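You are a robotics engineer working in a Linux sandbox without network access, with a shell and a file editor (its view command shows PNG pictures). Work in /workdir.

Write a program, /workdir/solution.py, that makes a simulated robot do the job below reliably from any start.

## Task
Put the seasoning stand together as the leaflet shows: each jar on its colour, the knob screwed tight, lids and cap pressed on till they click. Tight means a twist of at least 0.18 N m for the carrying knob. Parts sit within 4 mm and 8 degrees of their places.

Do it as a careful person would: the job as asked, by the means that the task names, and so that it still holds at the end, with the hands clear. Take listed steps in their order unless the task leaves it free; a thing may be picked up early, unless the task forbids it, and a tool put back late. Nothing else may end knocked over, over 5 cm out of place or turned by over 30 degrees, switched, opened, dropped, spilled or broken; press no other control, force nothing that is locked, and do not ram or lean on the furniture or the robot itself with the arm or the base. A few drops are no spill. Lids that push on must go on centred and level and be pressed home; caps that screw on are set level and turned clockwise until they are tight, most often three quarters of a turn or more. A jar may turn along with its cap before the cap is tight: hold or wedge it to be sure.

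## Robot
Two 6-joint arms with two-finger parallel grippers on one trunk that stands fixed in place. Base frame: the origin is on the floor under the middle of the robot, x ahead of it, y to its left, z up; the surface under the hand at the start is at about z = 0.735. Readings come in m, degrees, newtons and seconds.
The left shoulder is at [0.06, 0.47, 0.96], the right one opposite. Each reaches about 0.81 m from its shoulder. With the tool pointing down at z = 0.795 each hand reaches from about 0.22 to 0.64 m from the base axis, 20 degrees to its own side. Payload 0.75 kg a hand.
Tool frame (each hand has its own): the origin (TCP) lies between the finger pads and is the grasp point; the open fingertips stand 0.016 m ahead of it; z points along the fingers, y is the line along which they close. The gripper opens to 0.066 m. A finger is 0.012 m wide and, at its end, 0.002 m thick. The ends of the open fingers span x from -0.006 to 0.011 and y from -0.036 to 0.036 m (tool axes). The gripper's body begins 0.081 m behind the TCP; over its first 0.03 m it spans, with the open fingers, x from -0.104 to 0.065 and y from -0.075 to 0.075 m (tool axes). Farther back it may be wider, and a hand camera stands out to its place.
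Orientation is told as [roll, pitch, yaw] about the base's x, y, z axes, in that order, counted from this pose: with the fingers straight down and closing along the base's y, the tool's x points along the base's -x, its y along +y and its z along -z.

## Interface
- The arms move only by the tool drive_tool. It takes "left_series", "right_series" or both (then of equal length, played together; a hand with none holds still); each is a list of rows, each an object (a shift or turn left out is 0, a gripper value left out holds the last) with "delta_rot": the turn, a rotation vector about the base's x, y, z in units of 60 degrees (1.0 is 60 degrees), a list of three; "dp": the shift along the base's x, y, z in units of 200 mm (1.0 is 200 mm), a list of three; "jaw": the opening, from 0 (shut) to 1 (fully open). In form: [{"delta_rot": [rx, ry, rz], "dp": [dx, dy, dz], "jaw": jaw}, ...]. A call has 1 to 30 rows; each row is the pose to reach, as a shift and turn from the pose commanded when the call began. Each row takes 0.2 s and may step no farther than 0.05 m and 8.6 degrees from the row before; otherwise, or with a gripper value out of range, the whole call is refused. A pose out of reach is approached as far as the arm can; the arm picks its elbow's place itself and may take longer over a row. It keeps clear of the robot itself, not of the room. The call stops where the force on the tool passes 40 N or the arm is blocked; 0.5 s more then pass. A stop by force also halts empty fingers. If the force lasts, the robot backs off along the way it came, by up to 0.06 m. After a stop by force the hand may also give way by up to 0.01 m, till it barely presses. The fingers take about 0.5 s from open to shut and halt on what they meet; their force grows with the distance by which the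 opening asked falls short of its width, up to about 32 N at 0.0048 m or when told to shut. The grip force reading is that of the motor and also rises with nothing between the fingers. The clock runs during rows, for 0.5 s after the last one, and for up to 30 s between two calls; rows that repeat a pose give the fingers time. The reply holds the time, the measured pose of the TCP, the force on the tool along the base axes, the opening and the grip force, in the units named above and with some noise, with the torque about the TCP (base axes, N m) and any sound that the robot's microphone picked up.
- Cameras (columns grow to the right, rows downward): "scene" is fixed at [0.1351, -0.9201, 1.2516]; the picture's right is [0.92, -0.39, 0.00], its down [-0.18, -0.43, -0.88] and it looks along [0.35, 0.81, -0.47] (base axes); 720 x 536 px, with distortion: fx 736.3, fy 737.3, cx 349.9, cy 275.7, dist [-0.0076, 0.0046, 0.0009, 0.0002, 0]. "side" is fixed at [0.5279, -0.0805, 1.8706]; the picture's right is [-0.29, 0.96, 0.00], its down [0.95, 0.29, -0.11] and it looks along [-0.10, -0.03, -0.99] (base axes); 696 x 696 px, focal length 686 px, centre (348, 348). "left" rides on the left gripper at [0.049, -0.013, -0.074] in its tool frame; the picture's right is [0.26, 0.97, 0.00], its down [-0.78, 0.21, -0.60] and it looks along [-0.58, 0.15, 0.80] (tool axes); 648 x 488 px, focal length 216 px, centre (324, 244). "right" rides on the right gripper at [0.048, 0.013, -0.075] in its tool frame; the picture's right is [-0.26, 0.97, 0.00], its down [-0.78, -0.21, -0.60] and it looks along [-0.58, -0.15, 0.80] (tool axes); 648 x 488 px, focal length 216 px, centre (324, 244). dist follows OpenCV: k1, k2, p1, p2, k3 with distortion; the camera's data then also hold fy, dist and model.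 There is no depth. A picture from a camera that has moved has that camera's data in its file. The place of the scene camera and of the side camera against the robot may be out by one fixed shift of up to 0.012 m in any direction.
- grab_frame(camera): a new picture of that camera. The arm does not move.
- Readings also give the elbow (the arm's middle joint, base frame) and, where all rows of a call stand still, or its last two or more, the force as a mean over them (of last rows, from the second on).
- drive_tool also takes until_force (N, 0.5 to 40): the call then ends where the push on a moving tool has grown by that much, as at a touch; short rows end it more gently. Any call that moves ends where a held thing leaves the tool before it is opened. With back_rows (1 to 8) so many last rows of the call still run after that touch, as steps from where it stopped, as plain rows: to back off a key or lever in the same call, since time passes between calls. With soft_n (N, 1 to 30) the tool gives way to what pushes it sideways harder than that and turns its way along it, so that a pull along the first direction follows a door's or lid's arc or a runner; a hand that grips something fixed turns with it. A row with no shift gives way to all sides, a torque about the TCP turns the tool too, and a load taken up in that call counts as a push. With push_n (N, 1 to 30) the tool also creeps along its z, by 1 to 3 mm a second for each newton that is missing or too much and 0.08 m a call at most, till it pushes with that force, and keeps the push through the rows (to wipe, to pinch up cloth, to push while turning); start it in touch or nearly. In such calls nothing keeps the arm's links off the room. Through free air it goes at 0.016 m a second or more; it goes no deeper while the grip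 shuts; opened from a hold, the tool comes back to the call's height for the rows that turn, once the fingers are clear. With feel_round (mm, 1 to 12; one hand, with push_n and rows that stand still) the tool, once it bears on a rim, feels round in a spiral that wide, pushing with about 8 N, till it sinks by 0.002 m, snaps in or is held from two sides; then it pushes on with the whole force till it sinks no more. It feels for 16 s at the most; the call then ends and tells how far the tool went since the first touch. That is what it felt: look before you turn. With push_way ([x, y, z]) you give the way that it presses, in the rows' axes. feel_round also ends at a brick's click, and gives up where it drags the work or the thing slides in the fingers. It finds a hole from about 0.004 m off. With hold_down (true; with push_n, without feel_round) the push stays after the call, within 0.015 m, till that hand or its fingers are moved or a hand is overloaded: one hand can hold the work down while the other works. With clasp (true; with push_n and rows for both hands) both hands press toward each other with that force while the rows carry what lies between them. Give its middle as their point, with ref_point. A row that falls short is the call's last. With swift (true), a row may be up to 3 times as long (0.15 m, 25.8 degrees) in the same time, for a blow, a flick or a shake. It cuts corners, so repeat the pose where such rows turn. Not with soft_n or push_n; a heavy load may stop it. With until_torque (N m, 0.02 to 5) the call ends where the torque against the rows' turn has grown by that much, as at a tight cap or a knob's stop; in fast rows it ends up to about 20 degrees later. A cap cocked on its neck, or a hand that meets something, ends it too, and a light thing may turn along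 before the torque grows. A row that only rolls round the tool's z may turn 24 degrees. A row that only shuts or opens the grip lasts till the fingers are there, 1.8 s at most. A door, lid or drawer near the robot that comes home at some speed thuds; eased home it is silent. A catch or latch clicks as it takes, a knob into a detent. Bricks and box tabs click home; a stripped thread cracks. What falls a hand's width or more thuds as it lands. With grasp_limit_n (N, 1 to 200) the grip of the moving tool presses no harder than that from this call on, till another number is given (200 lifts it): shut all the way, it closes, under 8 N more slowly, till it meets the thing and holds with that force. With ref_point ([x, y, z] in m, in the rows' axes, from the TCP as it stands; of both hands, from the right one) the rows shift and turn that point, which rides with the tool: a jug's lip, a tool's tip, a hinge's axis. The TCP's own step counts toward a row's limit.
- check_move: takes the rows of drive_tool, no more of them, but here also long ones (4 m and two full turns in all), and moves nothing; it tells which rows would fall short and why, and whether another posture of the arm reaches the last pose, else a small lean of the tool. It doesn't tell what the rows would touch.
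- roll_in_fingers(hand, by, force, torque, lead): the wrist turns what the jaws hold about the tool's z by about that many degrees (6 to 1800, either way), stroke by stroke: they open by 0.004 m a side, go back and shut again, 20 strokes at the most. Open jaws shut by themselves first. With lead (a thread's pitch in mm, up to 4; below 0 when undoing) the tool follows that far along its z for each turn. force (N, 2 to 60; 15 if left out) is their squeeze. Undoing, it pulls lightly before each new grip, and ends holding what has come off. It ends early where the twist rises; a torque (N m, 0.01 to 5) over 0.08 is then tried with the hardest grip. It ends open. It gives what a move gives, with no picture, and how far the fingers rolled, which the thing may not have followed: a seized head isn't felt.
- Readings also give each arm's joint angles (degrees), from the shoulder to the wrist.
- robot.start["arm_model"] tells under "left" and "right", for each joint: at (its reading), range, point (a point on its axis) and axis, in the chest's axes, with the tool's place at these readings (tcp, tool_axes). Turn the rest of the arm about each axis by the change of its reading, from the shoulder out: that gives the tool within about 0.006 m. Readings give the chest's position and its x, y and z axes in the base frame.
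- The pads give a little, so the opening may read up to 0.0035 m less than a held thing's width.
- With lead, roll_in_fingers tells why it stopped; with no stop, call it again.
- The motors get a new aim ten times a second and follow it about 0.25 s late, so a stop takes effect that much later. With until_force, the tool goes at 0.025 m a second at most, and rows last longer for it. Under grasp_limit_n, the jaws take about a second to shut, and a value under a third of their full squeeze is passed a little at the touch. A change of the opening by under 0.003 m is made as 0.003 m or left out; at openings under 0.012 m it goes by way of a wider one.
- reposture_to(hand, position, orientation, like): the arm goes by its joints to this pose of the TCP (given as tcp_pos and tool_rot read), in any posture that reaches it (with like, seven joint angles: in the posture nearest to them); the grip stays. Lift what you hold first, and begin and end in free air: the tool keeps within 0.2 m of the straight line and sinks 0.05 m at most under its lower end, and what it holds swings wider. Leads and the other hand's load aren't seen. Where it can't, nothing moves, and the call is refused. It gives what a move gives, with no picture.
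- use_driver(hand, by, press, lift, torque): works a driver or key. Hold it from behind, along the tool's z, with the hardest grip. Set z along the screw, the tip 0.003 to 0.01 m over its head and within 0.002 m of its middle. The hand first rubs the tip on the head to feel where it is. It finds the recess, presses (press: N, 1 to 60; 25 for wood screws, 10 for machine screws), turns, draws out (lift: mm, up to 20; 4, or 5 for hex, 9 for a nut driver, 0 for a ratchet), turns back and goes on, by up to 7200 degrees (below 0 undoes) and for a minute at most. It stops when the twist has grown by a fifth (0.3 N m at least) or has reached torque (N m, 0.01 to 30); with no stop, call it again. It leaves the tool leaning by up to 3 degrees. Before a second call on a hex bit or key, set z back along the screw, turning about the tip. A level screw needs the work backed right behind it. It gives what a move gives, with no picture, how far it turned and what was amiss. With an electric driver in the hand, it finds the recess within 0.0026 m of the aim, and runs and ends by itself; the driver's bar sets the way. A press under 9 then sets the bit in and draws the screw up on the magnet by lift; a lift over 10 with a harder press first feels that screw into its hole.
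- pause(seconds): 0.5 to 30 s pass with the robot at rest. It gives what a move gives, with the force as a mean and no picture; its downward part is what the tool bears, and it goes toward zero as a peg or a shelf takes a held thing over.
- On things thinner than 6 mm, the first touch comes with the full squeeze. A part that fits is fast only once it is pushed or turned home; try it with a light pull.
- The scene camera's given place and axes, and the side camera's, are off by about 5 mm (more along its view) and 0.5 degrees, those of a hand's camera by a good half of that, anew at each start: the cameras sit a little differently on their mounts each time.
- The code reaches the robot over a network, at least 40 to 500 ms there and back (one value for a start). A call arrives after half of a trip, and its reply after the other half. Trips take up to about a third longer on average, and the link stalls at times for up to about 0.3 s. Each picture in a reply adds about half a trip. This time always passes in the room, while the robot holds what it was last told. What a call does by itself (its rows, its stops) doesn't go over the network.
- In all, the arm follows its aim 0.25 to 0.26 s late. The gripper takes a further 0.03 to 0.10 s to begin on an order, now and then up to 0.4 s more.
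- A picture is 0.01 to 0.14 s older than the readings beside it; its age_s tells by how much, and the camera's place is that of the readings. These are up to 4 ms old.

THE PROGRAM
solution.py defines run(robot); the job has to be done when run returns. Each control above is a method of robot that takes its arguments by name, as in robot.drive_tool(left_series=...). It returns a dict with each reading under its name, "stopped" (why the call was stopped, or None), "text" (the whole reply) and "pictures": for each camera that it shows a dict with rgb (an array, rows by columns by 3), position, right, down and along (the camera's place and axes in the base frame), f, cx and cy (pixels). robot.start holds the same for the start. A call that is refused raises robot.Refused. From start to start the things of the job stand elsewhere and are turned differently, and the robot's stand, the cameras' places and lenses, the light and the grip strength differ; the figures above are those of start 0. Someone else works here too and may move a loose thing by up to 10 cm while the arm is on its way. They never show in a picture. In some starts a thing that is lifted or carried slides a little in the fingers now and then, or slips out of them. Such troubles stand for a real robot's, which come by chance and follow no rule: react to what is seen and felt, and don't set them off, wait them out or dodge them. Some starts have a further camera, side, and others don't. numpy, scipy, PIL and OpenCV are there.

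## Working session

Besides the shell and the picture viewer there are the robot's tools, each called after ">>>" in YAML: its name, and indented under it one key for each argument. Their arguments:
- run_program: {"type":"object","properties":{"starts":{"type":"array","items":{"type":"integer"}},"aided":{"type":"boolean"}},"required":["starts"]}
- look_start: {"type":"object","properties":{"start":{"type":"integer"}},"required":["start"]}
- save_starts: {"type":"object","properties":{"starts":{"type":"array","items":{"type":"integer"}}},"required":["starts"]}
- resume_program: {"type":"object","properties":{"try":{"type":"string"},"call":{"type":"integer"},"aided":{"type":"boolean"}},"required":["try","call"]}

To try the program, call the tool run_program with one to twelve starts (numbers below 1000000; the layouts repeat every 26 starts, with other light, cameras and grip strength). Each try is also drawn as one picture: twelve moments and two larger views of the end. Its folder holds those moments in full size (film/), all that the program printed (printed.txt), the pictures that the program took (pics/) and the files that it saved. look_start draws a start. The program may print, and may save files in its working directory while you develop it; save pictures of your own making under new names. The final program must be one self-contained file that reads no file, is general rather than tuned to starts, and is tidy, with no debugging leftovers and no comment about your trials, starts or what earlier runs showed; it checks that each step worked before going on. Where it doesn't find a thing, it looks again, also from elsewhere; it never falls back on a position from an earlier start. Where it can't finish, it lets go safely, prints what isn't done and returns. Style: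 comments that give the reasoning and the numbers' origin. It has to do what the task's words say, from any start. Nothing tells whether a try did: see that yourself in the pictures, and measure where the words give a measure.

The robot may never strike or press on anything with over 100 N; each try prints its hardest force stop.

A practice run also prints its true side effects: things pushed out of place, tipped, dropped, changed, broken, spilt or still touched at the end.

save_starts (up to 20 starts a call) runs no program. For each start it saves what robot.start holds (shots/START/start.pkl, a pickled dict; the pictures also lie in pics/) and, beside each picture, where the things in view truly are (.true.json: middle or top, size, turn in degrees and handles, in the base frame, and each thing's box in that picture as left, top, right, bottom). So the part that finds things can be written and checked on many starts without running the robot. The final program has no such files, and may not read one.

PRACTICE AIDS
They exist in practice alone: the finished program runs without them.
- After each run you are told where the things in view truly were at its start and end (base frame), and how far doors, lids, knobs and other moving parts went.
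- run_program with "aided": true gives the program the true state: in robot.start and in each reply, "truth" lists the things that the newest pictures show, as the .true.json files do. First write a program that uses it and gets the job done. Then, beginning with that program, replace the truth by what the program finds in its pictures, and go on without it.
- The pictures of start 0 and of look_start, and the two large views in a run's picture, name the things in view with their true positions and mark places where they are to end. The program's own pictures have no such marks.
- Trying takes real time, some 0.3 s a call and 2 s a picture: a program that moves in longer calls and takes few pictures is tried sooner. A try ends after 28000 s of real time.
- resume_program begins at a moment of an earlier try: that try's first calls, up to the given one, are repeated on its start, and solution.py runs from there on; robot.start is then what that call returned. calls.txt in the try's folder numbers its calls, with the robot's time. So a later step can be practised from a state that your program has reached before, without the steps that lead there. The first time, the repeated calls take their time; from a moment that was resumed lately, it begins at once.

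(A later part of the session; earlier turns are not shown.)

```bash
cd /workdir && cat src/d_arm.py src/e_world.py
```

```text
# ---------------------------------------------------------------- the arms
# Link lengths follow from robot.start["arm_model"]. Joint angles are counted alike for both arms:
# the tool's axes are Rz(q1) Ry(q2 + q3) Rz(q4) Ry(q5) Rz(q6).

SHOULDERS = {"left": np.array([0.06, 0.47, 0.96]), "right": np.array([0.06, -0.47, 0.96])}
UPPER_ARM, CRANK, FOREARM, HAND = 0.30594, np.arctan2(0.06, 0.3), 0.3, 0.1997
# Inside the joints' ranges, short of the straight elbow and the straight wrist, where small
# shifts of the tool take large turns of the joints.
LOWEST = np.array([-150, -95, 20, -82, 7, -162]) * DEG
HIGHEST = np.array([150, 69, 148, 82, 121, 162]) * DEG
# A joint that sticks breaks away only for a step of this size; sliding, it lands about this far off.
LEAST_STEP = np.array([0.18, 0.12, 0.2, 0.1, 0.1, 0.15]) * DEG
LANDING = np.array([0.09, 0.15, 0.2, 0.0, 0.0, 0.0]) * DEG
GIVE = 1 / np.array([120, 245, 280, 57, 100, 15])  # how far each joint yields, in rad per N m
FINGERS_DOWN = np.diag([-1.0, 1, -1])
FULLY_OPEN = 0.066


def links(side, q):
    """The tool's pose, and a point on each joint's axis and its direction; q may be a stack."""
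    waist = rot_z(q[..., 0])
    fore = waist @ rot_y(q[..., 1] + q[..., 2])
    rolled = fore @ rot_z(q[..., 3])
    tool = rolled @ rot_y(q[..., 4]) @ rot_z(q[..., 5])
    elbow = SHOULDERS[side] + UPPER_ARM * (waist @ rot_y(q[..., 1] + CRANK))[..., 2]
    wrist, shoulder = elbow + FOREARM * fore[..., 2], SHOULDERS[side] + 0 * elbow
    return (frame(tool, wrist + HAND * tool[..., 2]), np.stack([shoulder, shoulder, elbow, wrist, wrist, wrist], -2),
            np.stack([waist[..., 2], waist[..., 1], waist[..., 1], fore[..., 2], rolled[..., 1], tool[..., 2]], -2))


def forward(side, q):
    return links(side, q)[0]


def jacobian(side, q):
    tool, points, axes = links(side, q)
    return np.c_[np.cross(axes, tool[:3, 3] - points), axes].T


def backward(side, poses):
    """The joint angles (elbow up) for a pose or a stack of them; the elbow is straight where it is too far."""
    way = poses[..., :3, 3] - HAND * poses[..., :3, 2] - SHOULDERS[side]
    cosine = (((way ** 2).sum(-1) - UPPER_ARM ** 2 - FOREARM ** 2) / (2 * UPPER_ARM * FOREARM)).clip(-1, 1)
    bend, waist = np.arccos(cosine), np.arctan2(way[..., 1], way[..., 0])
    lean = (np.arctan2(np.hypot(way[..., 0], way[..., 1]), way[..., 2])
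            - np.arctan2(FOREARM * np.sin(bend), UPPER_ARM + FOREARM * cosine))
    m = np.swapaxes(rot_z(waist) @ rot_y(lean + bend), -1, -2) @ poses[..., :3, :3]
    return np.stack([waist, lean - CRANK, bend + CRANK, np.arctan2(m[..., 1, 2], m[..., 0, 2]),
                     np.arccos(m[..., 2, 2].clip(-1, 1)), np.arctan2(m[..., 2, 1], -m[..., 2, 0])], -1)


def leeway(q):
    """How far the joint nearest to its limit is from it."""
    return np.minimum(q - LOWEST, HIGHEST - q).min(-1)


def off_trunk(side, q):
    """How far the hand stays from the trunk's top front edge, which the robot won't let it touch."""
    balls = np.vstack([BODY, [(0, y, z, 22) for y in (-40, 40) for z in (-15, -55)]]) * MM
    beyond = apply(forward(side, q), balls[:, :3])[..., ::2] - [0.175, 0.825]
    return (np.linalg.norm(beyond.clip(0), axis=-1) + beyond.max(-1).clip(None, 0) - balls[:, 3]).min(-1)


def pointing(position, bearing, tilt, roll=0.0):
    """A tool pose with the fingers tilted from straight down toward a bearing."""
    return frame(rot_z(bearing) @ rot_y(np.pi - tilt) @ rot_z(roll), position)


class Drive:
    """The pose that an arm is commanded to, and how far its joints stay behind that (a Kalman filter).

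    Rows count from the commanded pose, which the readings don't tell. So that is estimated too, along
    with the load, each joint's sag per metre of lever, a remainder, and its friction as a multiple of the usual.
    """
    POSE, LOAD, REST = slice(0, 6), 6, np.arange(13, 19)

    def __init__(self, side, q):
        self.side = side
        self.state = np.r_[np.zeros(7), np.array([0, 2.5, 1.5, 0.3, 0.8, 0]) * DEG, np.zeros(6), np.ones(6)]
        self.cov = np.diag(np.r_[np.zeros(7), [0.7 * DEG] * 6, [0.15 * DEG] * 6, [0.2] * 6] ** 2)
        self.restart(q)

    def slack(self, q):
        """How far friction makes a sliding joint trail its aim as a rule; at the shoulder it grows with the reach."""
        reach = np.linalg.norm((forward(self.side, q)[:3, 3] - SHOULDERS[self.side])[:2])
        return np.array([0.26, 0.1 + 1.4 * reach, 0.38, 0.05, 0.07, 0.19]) * DEG

    def rates(self, q, ways):
        lever = jacobian(self.side, q)[2]
        return np.c_[np.zeros((6, 6)), GIVE * lever, np.diag(lever), np.eye(6), np.diag(ways * self.slack(q))]

    def lead(self, q, ways=0):
        """How far ahead to aim joints that slide these ways (+1, -1, or 0 to stay)."""
        return self.rates(q, ways) @ self.state

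    def by_pose(self, q):
        """How the joints turn for a shift along the base's axes and a turn about the tool's."""
        axes = np.eye(6)
        axes[3:, 3:] = forward(self.side, q)[:3, :3]
        return np.linalg.solve(jacobian(self.side, q), axes)

    def restart(self, q):
        """After a stop the robot holds on where it is, with an aim anywhere within the joints' play."""
        self.pose = forward(self.side, q + self.lead(q))
        root = np.linalg.inv(self.by_pose(q)) * np.array([0.5, 0.8, 0.6, 1.2, 0.8, 1.2]) * DEG
        self.cov[self.POSE], self.cov[:, self.POSE] = 0, 0
        self.cov[self.POSE, self.POSE] = root @ root.T

    def weigh(self, newtons):
        self.cov[self.LOAD], self.cov[:, self.LOAD] = 0, 0
        self.state[self.LOAD], self.cov[self.LOAD, self.LOAD] = newtons, newtons ** 2

    def learn(self, q, moved, ways):
        """Take in where the joints landed in free air. One that stuck has more friction than it was given."""
        slid = np.abs(moved) > 0.07 * DEG
        ways = np.where(slid & ((ways == 0) | (np.abs(moved).max() < 2 * DEG)), np.sign(moved), ways)
        self.cov[self.REST, self.REST] += (0.005 * np.linalg.norm(moved) + 0.02 * DEG) ** 2
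        rates = self.rates(q, ways)
        surprise = backward(self.side, self.pose) - q + 0.15 * DEG * ways * ~slid * (LANDING > 0) - rates @ self.state
        rates[:, self.POSE] = -self.by_pose(q)
        link = self.cov @ rates.T
        scatter = rates @ link + np.diag((0.2 * DEG + (ways == 0) * self.slack(q)) ** 2)
        if surprise @ np.linalg.solve(scatter, surprise) > 50:  # something is in the way
            self.cov[self.POSE, self.POSE] += spread(1 * MM, 0.3 * DEG)
            return
        gain = link @ np.linalg.inv(scatter)
        step = gain @ surprise
        self.cov = self.cov - gain @ link.T
        self.cov = (self.cov + self.cov.T) / 2
        self.pose = frame(self.pose[:3, :3] @ turn(step[3:6]), self.pose[:3, 3] + step[:3])
        self.state[6:] += step[6:]


class Arm:
    """One arm: its readings, its aim, and how its true pose differs from the readings."""
    # The errors: joint offsets, joint gains, sag of three joints, a part that changes with the
    # posture, the shoulder's shift and turn, and the tool's shift.
    DOUBT = np.r_[[3.5 * DEG] * 6, [0.012] * 6, [0.7 * DEG] * 3, [0.25 * DEG] * 6, [4 * MM] * 3, [0.4 * DEG] * 3,
                  [2 * MM] * 3]
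    LOCAL = slice(15, 21)

    def __init__(self, robot, side):
        self.robot, self.side = robot, side
        self.errors, self.clicks = np.zeros(len(self.DOUBT)), 0
        self.read(robot.start)
        self.drive, self.opening, self.held, self.looked_from = Drive(side, self.q), FULLY_OPEN, None, self.q

    def read(self, reply):
        side = self.side
        rot = Rotation.from_euler("xyz", reply[side + "_tool_rot"], degrees=True).as_matrix() @ FINGERS_DOWN
        q = np.array(reply[side + "_joint angles"])[[0, 1, 3, 4, 5, 6]] * DEG
        self.q = q * [-1, 1, 1, -1, 1, -1] if side == "left" else q
        self.refine(frame(rot, reply[side + "_tcp_pos"]), 0.06 * DEG)
        self.width, self.force = reply[side + "_gripper_width"], np.array(reply[side + "_wrist_force"])
        self.reply = reply
        self.clicks += any(sound in str(reply.get("heard")) for sound in ("snap", "click"))

    def refine(self, pose, turn_doubt):
        """Joint readings are good to 0.05 degrees only; the tool's pose, good to 0.15 mm, sharpens them."""
        rates = jacobian(self.side, self.q) * 0.05 * DEG
        gain = rates.T @ np.linalg.inv(rates @ rates.T + spread(0.15 * MM, turn_doubt))
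        self.q = self.q + 0.05 * DEG * gain @ difference(pose, forward(self.side, self.q))

    @staticmethod
    def joint_terms(q):
        """How each of the first 21 errors turns each joint."""
        terms, joints = np.zeros(q.shape + (21,)), np.arange(6)
        terms[..., joints, joints] = terms[..., joints, joints + 15] = 1
        terms[..., joints, joints + 6] = q - [0, 0.4, 1, 0, 1.2, 0]
        terms[..., [1, 2, 4], [12, 13, 14]] = np.sin(np.cumsum(q[..., [1, 2, 4]], -1) + [CRANK, 0, 0])
        return terms

    def true_pose(self, q=None):
        q = self.q if q is None else q
        return (nudge(self.errors[21:27], SHOULDERS[self.side])
                @ forward(self.side, q + self.joint_terms(q) @ self.errors[:21]) @ shift(*self.errors[27:]))

    def true_rates(self, pivot):
        """How each error shifts and turns the tool, told about a pivot."""
        terms, pose = self.joint_terms(self.q), self.true_pose()
        by_joints = jacobian(self.side, self.q + terms @ self.errors[:21]) @ terms
        return np.c_[carry(pose[:3, 3], pivot) @ by_joints, carry(SHOULDERS[self.side], pivot),
                     np.vstack([pose[:3, :3], np.zeros((3, 3))])]

    def joints_for(self, poses):
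        """The readings at which the tool truly has a pose, or each of a stack of poses."""
        q = backward(self.side, inverse(nudge(self.errors[21:27], SHOULDERS[self.side])) @ poses
                     @ shift(*-self.errors[27:]))
        read = q
        for _ in range(3):
            read = q - self.joint_terms(read) @ self.errors[:21]
        return read

    def send(self, aims, **options):
        """Send the motors through a list of poses. Gives why the robot stopped, or None."""
        poses = [self.drive.pose]
        for aim in aims:  # a row may be 50 mm and 8.6 degrees long
            start, step = poses[-1], difference(aim, poses[-1])
            count = int(max(np.linalg.norm(step[:3]) / (48 * MM), np.linalg.norm(step[3:]) / (8.3 * DEG))) + 1
            poses += [nudge(step * k / count, start[:3, 3]) @ start for k in range(1, count + 1)]
        for first in range(0, len(poses) - 1, 30):
            part = poses[first + 1:first + 31]
            steps = [difference(pose, poses[first]) for pose in part]
            rows = [{"dp": (step[:3] / 0.2).tolist(), "delta_rot": (step[3:] / (60 * DEG)).tolist(),
                     "jaw": float(self.opening / FULLY_OPEN)} for step in steps]
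            self.read(self.robot.drive_tool(**{self.side + "_series": rows}, **options))
            self.drive.pose = part[-1]
            if self.reply["stopped"] or "out of reach" in self.reply["text"]:
                self.drive.restart(self.q)
                return self.reply["stopped"] or "out of reach"
        return None

    def follow(self, path, touching=False, **options):
        """Take the joints through a list of postures, each aimed ahead by its sag and, if it is to move, its friction."""
        was, turned_at, ways, aims = self.q, self.q, np.zeros(6), []
        for q in path:
            gone = q - turned_at
            fresh = (np.abs(gone) > 0.6 * LEAST_STEP) | (gone * ways > 0)
            ways, turned_at = np.where(fresh, np.sign(gone), ways), np.where(fresh, q, turned_at)
            aims.append(turned_at + self.drive.lead(q, ways))
        stopped = self.send(forward(self.side, np.array(aims)), **options)
        if not stopped and not touching:
            self.drive.learn(self.q, self.q - was, ways)
        return stopped

    def yielding(self, q, point, force):
        """How far past a posture the joints have to aim to bring a force to bear at a point of the tool frame.

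        Simply aiming the tool deeper would push sideways too, for the arm is much softer in some directions.
        """
        tool = forward(self.side, q)
        return GIVE * ((carry(tool[:3, 3], apply(tool, point)) @ jacobian(self.side, q))[:3].T @ force)

    def push(self, q, point, force, rows=3):
        past = self.yielding(q, point, force)
        aim = q + self.drive.lead(q, np.tanh(past / (0.2 * DEG))) + past
        return self.send(forward(self.side, np.linspace(backward(self.side, self.drive.pose), aim, rows + 1)[1:]))

    def grip(self, opening, **options):
        self.opening = float(np.clip(opening, 0, FULLY_OPEN))
        return self.send([self.drive.pose] * 2, **options)


# ---------------------------------------------------------------- what the robot knows

class Thing:
    """A part. Its pose is told in the base frame, or in the tool frame while a hand holds it."""

    def __init__(self, name, kind, slot):
        self.name, self.kind, self.slot = name, kind, slot
        self.place, self.holder, self.mouths = None, None, ()
        self.fast, self.alarms = False, 0  # clicked home or screwed tight; how often it seemed to have been moved

    @property
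    def pose(self):
        return self.holder.true_pose() @ self.place if self.holder else self.place

    @property
    def middle(self):
        return apply(self.pose, self.kind.middle)

    def seen(self):
        pose = self.pose
        return [(shape, pose) for shape in self.kind.seen]


class World:
    """One Kalman filter over both arms' errors and every part's pose, fed by the hand cameras.

    A part's error is a shift of its middle and a turn, along its own axes.
    """

    def __init__(self, robot):
        self.robot, self.rng = robot, np.random.default_rng(0)
        self.arms = [Arm(robot, side) for side in ("left", "right")]
        self.left, self.right = self.arms
        size = len(Arm.DOUBT)
        self.left.slot, self.right.slot = np.arange(size), np.arange(size) + size
        self.cov, self.things = np.diag(np.tile(Arm.DOUBT ** 2, 2)), []
        self.bench, self.base, self.plate = self.add("bench", BENCH), self.add("base", BASE), self.add("plate", PLATE)
        self.stand = [self.base]  # what has been put together so far
        for arm in self.arms:
            self.seat_camera(arm, View(robot.start["pictures"][arm.side]))

    def add(self, name, kind):
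        self.things.append(Thing(name, kind, np.arange(6) + len(self.cov)))
        self.cov = np.pad(self.cov, (0, 6))
        return self.things[-1]

    def other(self, arm):
        return self.left if arm is self.right else self.right

    def known(self):
        return [thing for thing in self.things if thing.place is not None]

    def seat_camera(self, arm, view):
        """The camera sits a few mm off its given place on the hand; the fingers in its picture tell where."""
        view.pose = arm.given_mount = inverse(forward(arm.side, arm.q)) @ view.pose
        fingers = [(finger_edges(arm.width), np.eye(4))]
        for shifts in (3.5 * MM, 1 * MM):
            found = fit(view, fingers, [], spread(shifts, 0.2 * DEG), view.eye, self.rng)
            view.pose = inverse(found.motion) @ view.pose
        arm.mount = view.pose

    def tie(self, thing, rates):
        """Let a part's error be this mix of all errors, told about its middle along the base's axes."""
        rows = np.kron(np.eye(2), thing.pose[:3, :3]).T @ rates
        self.cov[thing.slot] = rows @ self.cov
        self.cov[:, thing.slot] = self.cov @ rows.T

    def put(self, thing, pose, cov, on=None):
        """Start afresh with a pose, known against the bench or another part to within cov."""
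        thing.holder, thing.place = None, pose
        self.tie(thing, self.rates(on or self.bench, thing.middle))
        self.doubt(thing, cov)

    def hand_over(self, thing, pose, arm):
        """From now on a part rides with an arm."""
        rates = self.rates(thing, thing.middle)
        rates[:, arm.slot] -= arm.true_rates(thing.middle)
        thing.holder, thing.place = arm, inverse(arm.true_pose()) @ pose
        self.tie(thing, rates)

    def doubt(self, thing, cov):
        axes = np.kron(np.eye(2), thing.pose[:3, :3])
        self.cov[np.ix_(thing.slot, thing.slot)] += axes.T @ cov @ axes

    def jostle(self, amount, angle=None):
        """The base lies loose on the mat: a touch may have slid or turned it, with all that is on it."""
        common = np.zeros((len(self.cov), 6))
        for thing in self.stand:
            common[thing.slot] = np.linalg.inv(self.rates(thing, self.base.middle)[:, thing.slot])
        self.cov += common @ spread([amount, amount, 0], [0, 0, angle or amount / 0.1]) @ common.T

    def loosen(self, thing, amount):
        """Allow for a part having moved by about so much, in the ways that it can."""
        if thing.holder:  # it swings most easily about the line along which the fingers close
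            tool = thing.holder.true_pose()
            rates = carry(apply(tool, GRIP_POINT), thing.middle)
            cov = spread([amount, amount / 3, amount], np.array([1, 3, 1]) * DEG * amount / MM, tool[:3, :3])
            self.doubt(thing, rates @ cov @ rates.T)
        elif thing is self.base:
            self.jostle(amount)
        elif thing is self.plate:
            self.doubt(thing, spread(np.array([1, 1, 0.3]) * amount, np.array([0.1, 0.1, 0.5]) * DEG * amount / MM))
        else:
            self.doubt(thing, spread(amount, 1.3 * DEG * amount / MM))

    def rates(self, thing, pivot):
        """How the errors shift and turn a part about a pivot."""
        rates = np.zeros((6, len(self.cov)))
        rates[:, thing.slot] = carry(thing.middle, pivot) @ np.kron(np.eye(2), thing.pose[:3, :3])
        if thing.holder:
            rates[:, thing.holder.slot] = thing.holder.true_rates(pivot)
        return rates

    def update(self, rates, weight, pull):
        """Take in a measurement of rates @ errors, given as its weight and its weighted value."""
        link = self.cov @ rates.T
        damp = np.linalg.inv(np.eye(len(weight)) + weight @ rates @ link)
        step = link @ damp @ pull
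        self.cov = self.cov - link @ damp @ weight @ link.T
        self.cov = (self.cov + self.cov.T) / 2
        for arm in self.arms:
            arm.errors = arm.errors + step[arm.slot]
        for thing in self.known():
            motion = nudge(step[thing.slot], thing.kind.middle)
            thing.place, axes = thing.place @ motion, np.kron(np.eye(2), motion[:3, :3])
            self.cov[thing.slot] = axes.T @ self.cov[thing.slot]  # the errors are told along the part's new axes
            self.cov[:, thing.slot] = self.cov[:, thing.slot] @ axes

    def age(self, arm):
        """The part of the joints' errors that goes with the posture fades as the arm moves on."""
        kept = np.exp(-0.5 * (np.linalg.norm(arm.q - arm.looked_from) / (20 * DEG)) ** 2) * 0.99
        local = arm.slot[Arm.LOCAL]
        self.cov[local] *= kept
        self.cov[:, local] *= kept
        self.cov[local, local] += (1 - kept ** 2) * Arm.DOUBT[Arm.LOCAL] ** 2
        arm.errors[Arm.LOCAL] *= kept
        arm.looked_from = arm.q

    def picture(self, arm):
        view = View(self.robot.grab_frame(camera=arm.side)["pictures"][arm.side])
        arm.refine(view.pose @ inverse(arm.given_mount), 0.02 * DEG)
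        self.age(arm)
        view.arm, view.pose = arm, arm.true_pose() @ arm.mount
        view.fingers = [(hull, inverse(arm.mount)) for hull in finger_hulls(arm.width)]
        return view

    def covers(self, view, thing, along=()):
        """The camera's own fingers and the other parts, as far as they may stand in front of a part."""
        found = view.covers()
        way = thing.middle - view.eye
        for other in self.known():
            to = other.middle - view.eye
            aside = np.linalg.norm(to - way * np.clip(to @ way / (way @ way), 0, 1))
            if other is not thing and other not in along and aside < other.kind.reach + thing.kind.reach:
                found += other.seen()
        return found

    def against(self, view, thing, pivot):
        """How the errors move a part against a camera."""
        rates = self.rates(thing, pivot)
        rates[:, view.arm.slot] -= view.arm.true_rates(pivot)
        return rates

    def accept(self, view, found, rates, floor):
        """Take in a fit; however many edges it rests on, it counts as no surer than floor."""
        soften = np.linalg.inv(np.eye(6) + found.weight @ floor)
        self.update(rates, soften @ found.weight, soften @ found.pull)
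        view.pose = view.arm.true_pose() @ view.arm.mount

    def measure(self, view, thing, bold=True, along=()):
        """Fit the edges of a part, and of those that go along with it, and take the fit in if half of them are there.

        It may have slid, been pushed or been moved. So wider fits are tried too, and win if they are clearly better.
        """
        pivot = view.eye if thing is self.bench else thing.middle
        rates, covers = self.against(view, thing, pivot), self.covers(view, thing, along)
        solids = [solid for part in (thing, *along) for solid in part.seen()]
        floor = spread(0.7 * MM if along else 0.15 * MM, 0.3 * DEG if along or thing not in self.things[:3] else 0.08 * DEG)
        before, options = self.cov, []
        for amount, price in ((0, 0), (2 * MM, 0.06), (6 * MM, 0.13)):
            self.cov = before.copy()
            self.loosen(thing, amount)
            found = fit(view, solids, covers, 1.5 * rates @ self.cov @ rates.T + floor, pivot, self.rng)
            options.append((found.share - price, amount, found, self.cov))
            if not bold or found.count < 25 or max(options)[0] > 0.8 - 2 * price:
                break
        worth, amount, found, cov = max(options)
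        self.cov = cov if worth >= 0.5 else before
        if worth >= 0.5:
            self.accept(view, found, rates, floor)
        return found._replace(share=worth)

    def find_camera(self, view, marks):
        """A camera that may be degrees off would lock on to wrong edges of a single thing: fit all the marks as one."""
        rates, floor = self.against(view, self.bench, view.eye), spread(2 * MM, 0.4 * DEG)
        cov = 1.5 * rates @ self.cov @ rates.T
        if np.trace(cov[3:, 3:]) < (1.5 * DEG) ** 2:
            return True
        solids = [solid for thing in marks for solid in thing.seen()]
        found = max((fit(view, solids, view.covers(), cov + floor, view.eye, self.rng) for _ in range(8)),
                    key=lambda found: found.share)
        if found.share > 0.65:
            self.accept(view, found, rates, floor)
        return found.share > 0.65

    def look(self, arm, *things):
        """Take a picture, place the camera by the big flat things, and measure these parts. Gives the picture.

        Once the plate is on, too little shows of the base to tell how far it has slid. So the stand is fitted whole first.
        """
        view = self.picture(arm)
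        marks = [thing for thing in (self.base, self.plate, self.bench) if not thing.holder]
        view.placed, view.fits = self.find_camera(view, marks), {}
        if self.plate in self.stand and view.placed:
            along = [part for part in self.stand[1:] if part.kind is not SPOON]
            view.fits[self.base] = self.measure(view, self.base, self.base in things, along)
        for thing in dict.fromkeys([*(marks if view.placed else ()), *things]):
            view.fits.setdefault(thing, self.measure(view, thing, thing in things and thing not in view.fits))
        return view
```

```bash
cd /workdir && cat src/f_plan.py src/g_grip.py
```

```text
# ---------------------------------------------------------------- keeping clear and choosing grips

FAR = 30 * MM  # clearances are told up to this
OVER_ALL = MAT_TOP + 100 * MM  # higher than any loose part, wherever someone may have put it


def distance_to(kind, pose, points):
    """How far points are from a part."""
    local, found = apply(inverse(pose), points), np.full(len(points), 1.0)
    for shape, (low, high) in zip(kind.solid, kind.boxes):
        near = np.flatnonzero(((local > low - 2 * FAR) & (local < high + 2 * FAR)).all(1))
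        if len(near):
            found[near] = np.minimum(found[near], shape.distance(local[near]))
    return found


def clearance(world, poses, balls, skip=()):
    """For each of a stack of poses, how far the balls that ride with it stay from the table and the parts."""
    points = apply(poses, balls[:, :3])
    flat = points.reshape(-1, 3)
    found = flat[:, 2] - TABLE_TOP
    low, high = flat.min(0) - 2 * FAR, flat.max(0) + 2 * FAR
    for thing in world.known():
        middle = thing.middle
        if thing not in skip and np.linalg.norm(middle - middle.clip(low, high)) < thing.kind.reach:
            found = np.minimum(found, distance_to(thing.kind, thing.pose, flat))
    return np.minimum((found.reshape(points.shape[:-1]) - balls[:, 3]).min(-1), FAR)


def load_balls(thing, place):
    points = apply(place, thing.kind.skin)
    return np.c_[points, np.zeros(len(points))]


def timed(side, corners, pace=30 * MM):
    """Rows along straight stretches between postures, starting and ending gently."""
    fine = np.vstack([np.linspace(a, b, 25)[:-1] for a, b in zip(corners, corners[1:])] + [corners[-1]])
    poses = forward(side, fine)
    turns = Rotation.from_matrix(poses[1:, :3, :3] @ np.swapaxes(poses[:-1, :3, :3], 1, 2)).magnitude()
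    # A row may turn by 8.6 degrees; 6.5 leaves room for the lead that friction takes.
    steps = np.maximum(np.linalg.norm(np.diff(poses[:, :3, 3], axis=0), axis=1) / pace, turns / (6.5 * DEG))
    run = np.r_[0, np.cumsum(steps + 1e-9)]
    count = int(np.ceil(run[-1] + 1.2))
    speeds = np.minimum(np.minimum(np.arange(count), np.arange(count)[::-1]) * 0.6 + 0.4, 1)
    marks = np.cumsum(speeds) / speeds.sum() * run[-1]
    return np.array([np.interp(marks, run, joint) for joint in fine.T]).T


def raised(arm, q, height):
    """A posture swung up about the shoulder till the tool is at that height; it never runs out of reach."""
    q = q.copy()
    for _ in range(3):
        position = arm.true_pose(q)[:3, 3]
        swung = max(height - position[2], 0) / np.linalg.norm((position - SHOULDERS[arm.side])[:2])
        q[1] -= swung
        q[4] = min(q[4] + swung * np.cos(q[3]), HIGHEST[4])
    return q


def route(world, arm, goal):
    """The corners of the lowest way to a posture that keeps the hand and its load clear of everything."""
    balls = hand_balls(max(arm.width, arm.opening))
    if arm.held:
        balls = np.vstack([balls, load_balls(arm.held, arm.held.place)])
    ends = arm.true_pose(np.array([arm.q, goal]))
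    tight, options, lowest = clearance(world, ends, balls, [arm.held]), [], ends[:, 2, 3].min()
    if np.linalg.norm(ends[0, :2, 3] - ends[1, :2, 3]) > 60 * MM:
        lowest = max(lowest, OVER_ALL + (ends[:, None, 2, 3] - apply(ends, balls[:, :3])[..., 2] + balls[:, 3]).max())
    for rise in np.array([0, 15, 40, 70, 100, 140, 180]) * MM:
        corners = [arm.q, *(raised(arm, q, lowest + rise) for q in (arm.q, goal)), goal]
        path = timed(arm.side, corners, 12 * MM)
        poses = arm.true_pose(path)
        # The arm trails its aim by up to 15 mm on the way; near the ends it is slow and may come nearer.
        wanted = np.minimum(20 * MM, (tight + 0.25 * np.linalg.norm(poses[:, None, :3, 3] - ends[:, :3, 3], axis=2)).min(1))
        short = (wanted - np.minimum(clearance(world, poses, balls, [arm.held]), off_trunk(arm.side, path) + 5 * MM)).max()
        if short < 1.5 * MM:
            return corners
        options.append((short, rise, corners))
    return min(options, key=lambda option: option[:2])[2]


def travel(world, arm, pose):
    """Go to a true pose through free air."""
    return arm.follow(timed(arm.side, route(world, arm, arm.joints_for(pose))))


def glide(arm, *corners, pace=8 * MM, **options):
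    """Go through true poses in straight lines."""
    poses = [arm.true_pose()]
    for corner in corners:
        start, step = poses[-1], difference(corner, poses[-1])
        count = int(max(np.linalg.norm(step[:3]) / pace, np.linalg.norm(step[3:]) / (4 * DEG))) + 1
        poses += [nudge(step * k / count, start[:3, 3]) @ start for k in range(1, count + 1)]
    return arm.follow(arm.joints_for(np.array(poses[1:])), **options)


def miss_at(arm, pose, point):
    """How a point of the tool frame, and the tool's axes, are off from where a true pose would have them."""
    now = arm.true_pose()
    return np.r_[apply(pose, point) - apply(now, point), difference(pose, now)[3:]]


def inch(arm, pose, point, within, pace=6 * MM, **options):
    """One small move that brings a point of the tool frame to its place, as near as friction lets it.

    The three big joints move in jumps, so they stay put where the wrist can make up for them.
    """
    scale, now = np.r_[np.ones(3) * within, [1.0 * DEG] * 3], arm.true_pose()
    miss = miss_at(arm, pose, point) / scale
    rates = carry(now[:3, 3], apply(now, point)) @ jacobian(arm.side, arm.q) / scale[:, None]
    choices = []
    for used in itertools.product((0, 1), repeat=3):
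        free = np.r_[used, 1, 1, 1]
        step = np.linalg.lstsq(rates * free, miss, rcond=1e-6)[0] * free
        if (np.abs(step) >= LEAST_STEP * free)[:3].all():
            choices.append((((miss - rates @ step) ** 2).sum() + ((rates * LANDING * free) ** 2).sum(), used, step))
    step = min(choices)[2]
    step = step * min(1, 10 * DEG / (np.abs(step).max() + 1e-9))  # the rates hold for small steps only
    if leeway(arm.q + step) < min(leeway(arm.q), -4 * DEG):
        return "out of reach"
    count = int(max(np.linalg.norm(miss[:3] * scale[:3]) / pace, np.abs(step).max() / (3 * DEG))) + 1
    return arm.follow([arm.q + step * k / count for k in range(1, count + 1)], **options)


def settle(arm, pose, point=GRIP_POINT, within=1.2 * MM, tries=6, **options):
    """Creep up on a pose till a point of the tool frame is within so much (x, y, z) of its place."""
    for left in range(tries, -1, -1):
        miss = miss_at(arm, pose, point)
        if (np.abs(miss[:3]) < within).all() and np.linalg.norm(miss[3:]) < 1.6 * DEG:
            return True
        if not left or inch(arm, pose, point, within, **options):
            return False


# ---------------------------------------------------------------- choosing grips
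# Neither arm reaches everything, and parts may lie on their side. So a part may have to be set down
# on the way, and taken again differently or by the other hand.

# The tool's pose in the part's frame, the width between the fingers, and what speaks against it.
Grip = namedtuple("Grip", "pose width cost")
HOVER = 10 * MM
NO_WAY = 100  # the cost of what can't be done; it grows on with how much is missing


class Mouth(namedtuple("Mouth", "on point play")):
    """An opening on a thing that a part's foot has to find, and the play round the foot in it (mm)."""

    @property
    def place(self):
        return apply(self.on.pose, np.array(self.point) * MM)


class Spot:
    """A pose on another thing, the mouths that a part's foot passes on its way there, and how far it may fall."""

    def __init__(self, on, offset, mouths=(), fall=0.0):
        self.on, self.offset, self.mouths, self.fall = on, offset, mouths, fall

    @property
    def seat(self):
        return self.on.pose @ self.offset

    @property
    def pose(self):
        return shift(0, 0, self.fall) @ self.seat

    @property
    def lift(self):
        """How far the part has to rise to be free."""
        return max([mouth.place[2] - self.pose[2, 3] for mouth in self.mouths] + [15 * MM]) + HOVER

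    @property
    def snaps(self):
        return self.on.kind in (JAR, POT)

    def distance(self, thing):
        return np.linalg.norm(thing.pose[:3, 3] - self.seat[:3, 3])

    def holds(self, thing):
        """Whether a part has clicked in here, or sits here with a little to spare of the 4 mm and 8 degrees allowed."""
        if self.snaps:
            return thing.fast
        axes = (0, 2) if thing.kind in (PLATE, SPOON) else (2,)  # a round part may be spun any way
        return self.distance(thing) < 3.8 * MM and all(angle_between(thing.pose[:3, k], self.seat[:3, k]) < 6.5 * DEG for k in axes)


def stand_off(tools, share=1.0):
    """The way from a grip to where the hand is free: half of it back along the fingers, half straight up."""
    return shift(0, 0, max(share - 0.5, 0) * 50 * MM) @ tools @ shift(0, 0, -min(share, 0.5) * 46 * MM)


def grips_of(kind, places, pitches=(*range(-70, -40, 4), *range(-35, 36, 7), *range(42, 71, 4))):
    """Grips at (point, bearing of the pitch, width, cost), at each pitch at which the hand clears the part."""
    found = []
    for point, bearing, width, cost in places:
        for pitch in pitches:
            pose = pointing(np.array(point) * MM, bearing * DEG, pitch * DEG) @ shift(*-GRIP_POINT)
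            balls = hand_balls((width + 6) * MM)
            if all((distance_to(kind, np.eye(4), apply(stand_off(pose, share), balls[:, :3])) - balls[:, 3]).min() > 0.5 * MM
                   for share in (0, 0.75)):
                # A camera that looks down a tall part's axis sees neither its foot nor how it leans.
                aside = np.linalg.norm(apply(pose, [49 * MM, 0, -74 * MM])[:2]) / MM
                blind = kind.height / (20 * MM) * np.exp(-(aside / (width / 2 + 8)) ** 6)
                found.append(Grip(pose, width * MM, cost + blind + (pitch / 90) ** 2))
    return found


def on_axis(*places):
    return [((0, 0, height), 0, width, cost) for height, width, cost in places]


ACROSS = (-114, -102, -90, -78, 78, 90, 102, 114)  # pitches that can't stand a lying part up, but can lay it elsewhere
GRIPS = {
    SPACER: grips_of(SPACER, on_axis((19, 22, 0))) + grips_of(SPACER, on_axis((15, 22, 0)), ACROSS),
    KNOB: grips_of(KNOB, on_axis((79, 33.6, 0), (50, 15.6, 0.2)), range(-110, 111, 10)),
    JAR: grips_of(JAR, on_axis((58, 50, 0), (42, 50, 0.1), (65, 50, 0.3))) + grips_of(JAR, on_axis((33, 50, 0)), ACROSS),
    LID: grips_of(LID, on_axis((19.5, 14.2, 0))),
    POT: grips_of(POT, on_axis((55, 25.5, 0), (61, 25.5, 0.3), (66, 23, 1.5))) + grips_of(POT, on_axis((35, 25.5, 0)), ACROSS),
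    CAP: grips_of(CAP, on_axis((12.5, 30, 0))) + grips_of(CAP, on_axis((9, 30, 0)), ACROSS),
    # A spoon is taken under its bowl, which passes edge-on between the fingers, or a little askew. If it has fallen, its
    # bowl lies flat; then it is taken farther from the bowl, and above its axis so that the fingertips clear the table.
    SPOON: grips_of(SPOON, [((0, 0, 63), bearing + skew, 12, abs(skew) / 30) for bearing in (90, 270)
                            for skew in (-15, 0, 15)], range(-27, 55, 9))
    + [grip for bearing, way in ((0, 1), (180, -1))
       for grip in grips_of(SPOON, [((-4.5, 0, z), bearing, 12, 2) for z in (40, 55)], way * np.arange(38, 63, 6))],
    # The plate is taken between a jar's hole and its end: from that far out it can be turned finely on the stud.
    PLATE: grips_of(PLATE, [((x, y, 4), bearing, 42.5, 0) for x in (-35, 35) for y in (-103.7, 103.7)
                            for bearing in (0, 180)], range(-45, 46, 5)),
}


def spins_of(kind, count=24):
    """The ways in which a part can be spun about its axis and be the same."""
    return frame(rot_z(np.arange(1 if kind in (PLATE, SPOON) else count) * 2 * np.pi / count))


def squared(kind, pose):
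    """A round part's pose, spun about its axis so that one of its grips closes level."""
    if kind in (PLATE, SPOON):
        return pose
    axis = pose[:3, 2]
    across = unit(np.cross(axis, UP if abs(axis[2]) < 0.995 else [1, 0, 0]))
    return frame(np.array([np.cross(across, axis), across, axis]).T, pose[:3, 3])


def posture_costs(arm, tools, lift):
    """What speaks against the arm taking each pose, lifting from it and backing off."""
    q = arm.joints_for(np.stack([tools, shift(0, 0, lift) @ tools, stand_off(tools, 0.5)]))
    room = np.minimum(leeway(q).min(0), (off_trunk(arm.side, q[0]) - 15 * MM) * DEG / (3 * MM))
    bend = (q[..., 2] - CRANK).min(0).clip(DEG)
    tilt = np.arccos(-tools[..., 2, 2].clip(-1, 1))
    # A nearly straight elbow or wrist magnifies the motors' tremor.
    cost = ((tilt / (60 * DEG)) ** 2 + (22 * DEG / bend) ** 2 + (9 * DEG / q[..., 4].min(0).clip(DEG)) ** 2
            + 0.3 * (q[0, ..., 5] / (90 * DEG)) ** 2 + 0.3 * (q[0, ..., 3] / (45 * DEG)) ** 2
            + 1.5 * np.exp(-room.clip(0) / (4 * DEG)))
    return np.where(room > 0, cost, NO_WAY - 10 * room / DEG)


def crowding(world, thing, tools, width, spot):
    """What the neighbours have against each tool pose, and the opening that suits it best."""
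    stations = np.stack([stand_off(tools, share) for share in (0, 0.25, 0.5, 1)], 1)
    lifted = frame(pos=np.outer([0.4, 1], [0, 0, spot.lift])) @ tools[:, None]
    loaded = clearance(world, lifted, hand_balls(width), [thing]).min(1)
    costs, openings = [], np.minimum(width + np.array([16, 9]) * MM, FULLY_OPEN)
    for opening, narrow in zip(openings, (0, 0.25)):
        room = np.minimum(clearance(world, stations, hand_balls(opening), [thing]).min(1), loaded)
        costs.append(np.where(room > 1 * MM, narrow + (4.5 * MM / room.clip(1 * MM)) ** 2, NO_WAY - 10 * room / MM))
    return np.min(costs, 0), openings[np.argmin(costs, 0)]


def best_hold(world, thing, arm, grip, spot, spins=24):
    """The cost of a grip at a spot, with the tool's pose in the part's frame and the opening."""
    poses = spins_of(thing.kind, spins) @ grip.pose
    costs = posture_costs(arm, spot.pose @ poses, spot.lift)
    order, best = np.argsort(costs), (np.inf, poses[0], FULLY_OPEN)
    for batch in np.split(order, [3, 9, 24]):
        if len(batch) and costs[batch[0]] < best[0] - 0.2:
            more, openings = crowding(world, thing, spot.pose @ poses[batch], grip.width, spot)
            k = np.argmin(costs[batch] + more)
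            best = min(best, (costs[batch[k]] + more[k], poses[batch[k]], openings[k]), key=lambda hold: hold[0])
    return best


def plan_move(world, thing, goal, barred=(), limit=0.8 * NO_WAY):
    """The cheapest chain of up to three moves to the goal, at a cost within the limit; grips that have failed are dearer.

    Gives the first move (arm, grip, opening, where to) and the chain's cost. The neighbours are costly to
    check, so that is done only for the chain that seems best, till the best is one that has been checked.
    """
    choices = [(arm, grip) for arm in world.arms for grip in GRIPS[thing.kind]]
    tools = spins_of(thing.kind) @ np.array([grip.pose for grip in GRIPS[thing.kind]])[:, None]
    own = np.array([grip.cost + 1.5 + 3 * barred.count((arm, id(grip))) for arm, grip in choices])
    spots, holds = [Spot(thing, inverse(thing.pose) @ squared(thing.kind, thing.pose), thing.mouths), goal], {}
    costs = np.zeros((0, len(choices)))
    for lap in range(2):
        costs = np.vstack([costs] + [np.concatenate([posture_costs(arm, spot.pose @ tools, spot.lift).min(1)
                                                     for arm in world.arms]) for spot in spots[len(costs):]])
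        while True:
            edges = (costs[:, None] + costs[None] + own).min(2)
            np.fill_diagonal(edges, 0)
            chains = edges[0][:, None] + edges + edges[:, 1]
            a, b = np.unravel_index(chains.argmin(), chains.shape)
            chain = list(dict.fromkeys([0, a, b, 1]))
            moves = [(i, j, np.argmin(costs[i] + costs[j] + own)) for i, j in zip(chain, chain[1:])]
            unchecked = [(k, g) for i, j, g in moves for k in (i, j) if (k, g) not in holds]
            if not unchecked or chains[a, b] > limit:
                break
            for k, g in unchecked:
                holds[k, g] = best_hold(world, thing, *choices[g], spots[k])
                costs[k, g] = holds[k, g][0]
        if chains[a, b] < 4.5 or lap:
            break
        spots += stop_overs(world, thing, thing.pose[2, 2] < 0.5)
    if chains[a, b] > limit:
        return Move(*[None] * 5, 2 * NO_WAY)
    (_, j, g), (arm, grip) = moves[0], choices[moves[0][2]]
    return Move(arm, grip, inverse(thing.pose) @ spots[0].pose @ holds[0, g][1], holds[0, g][2], spots[j], chains[a, b])


Move = namedtuple("Move", "arm grip tool opening to cost")


def stand_hole(world, at, plays):
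    """A place in the stand: through the plate, into the base."""
    return Spot(world.base, shift(*np.r_[at, FLOOR] * MM),
                (Mouth(world.plate, (*at, 5), plays[0]), Mouth(world.base, (*at, BASE_TOP), plays[1])), 3 * MM)


def collar(world, at, spin=np.eye(4)):
    return Spot(world.bench, shift(*np.r_[at, 0] * MM) @ spin, (Mouth(world.bench, (*at, 15.5), 1.0),), 3 * MM)


def spoon_rests(world, thing):
    """A spoon can't stand by itself. On its way it stays in an empty collar, or in the pot's hole.

    There it leans on the rim, toward the robot: by 8.6 mm of play over 44.5 mm of height, 11 degrees.
    """
    leaning, spins = frame(rot_y(-10.5 * DEG), np.r_[POT_HOLE, FLOOR + 1] * MM), spins_of(POT)
    spots = [Spot(world.base, leaning @ spin, (Mouth(world.plate, (*POT_HOLE, 5), 3),), 1 * MM) for spin in spins]
    spots += [collar(world, at, spin) for at in COLLARS for spin in spins]
    taken = np.array([other.pose[:2, 3] for other in world.known() if other is not thing])
    return [spot for spot in spots if np.linalg.norm(taken - spot.pose[:2, 3], axis=1).min() > 20 * MM]


def parking_spots(world, thing, rots):
    """Free places on the bare table between the robot and the mat, for a part turned in any of these ways."""
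    found, others = [], [other for other in world.known() if other is not thing]
    for x, y, rot in itertools.product((0.29, 0.335), np.arange(-0.24, 0.25, 0.06), rots):
        points = apply(frame(rot), thing.kind.skin - thing.kind.middle)
        pose = frame(rot, [x, y, TABLE_TOP - points[:, 2].min()]) @ shift(*-thing.kind.middle)
        if min(distance_to(other.kind, other.pose, apply(pose, thing.kind.skin)).min() for other in others) > 20 * MM:
            found.append(Spot(world.bench, inverse(world.bench.pose) @ squared(thing.kind, pose)))
    return found


def stop_overs(world, thing, lying):
    """Where a part can be set down on its way: upright, or, if it may lie, also on its side and turned any way."""
    if thing is world.plate:
        return [Spot(world.bench, shift(*np.array(RAILS) * MM))]
    spots = spoon_rests(world, thing) if thing.kind is SPOON else parking_spots(world, thing, [np.eye(3)])
    if lying:
        spots += parking_spots(world, thing, rot_z(np.arange(0, 360, 45) * DEG) @ rot_y(np.pi / 2))
    return spots
```

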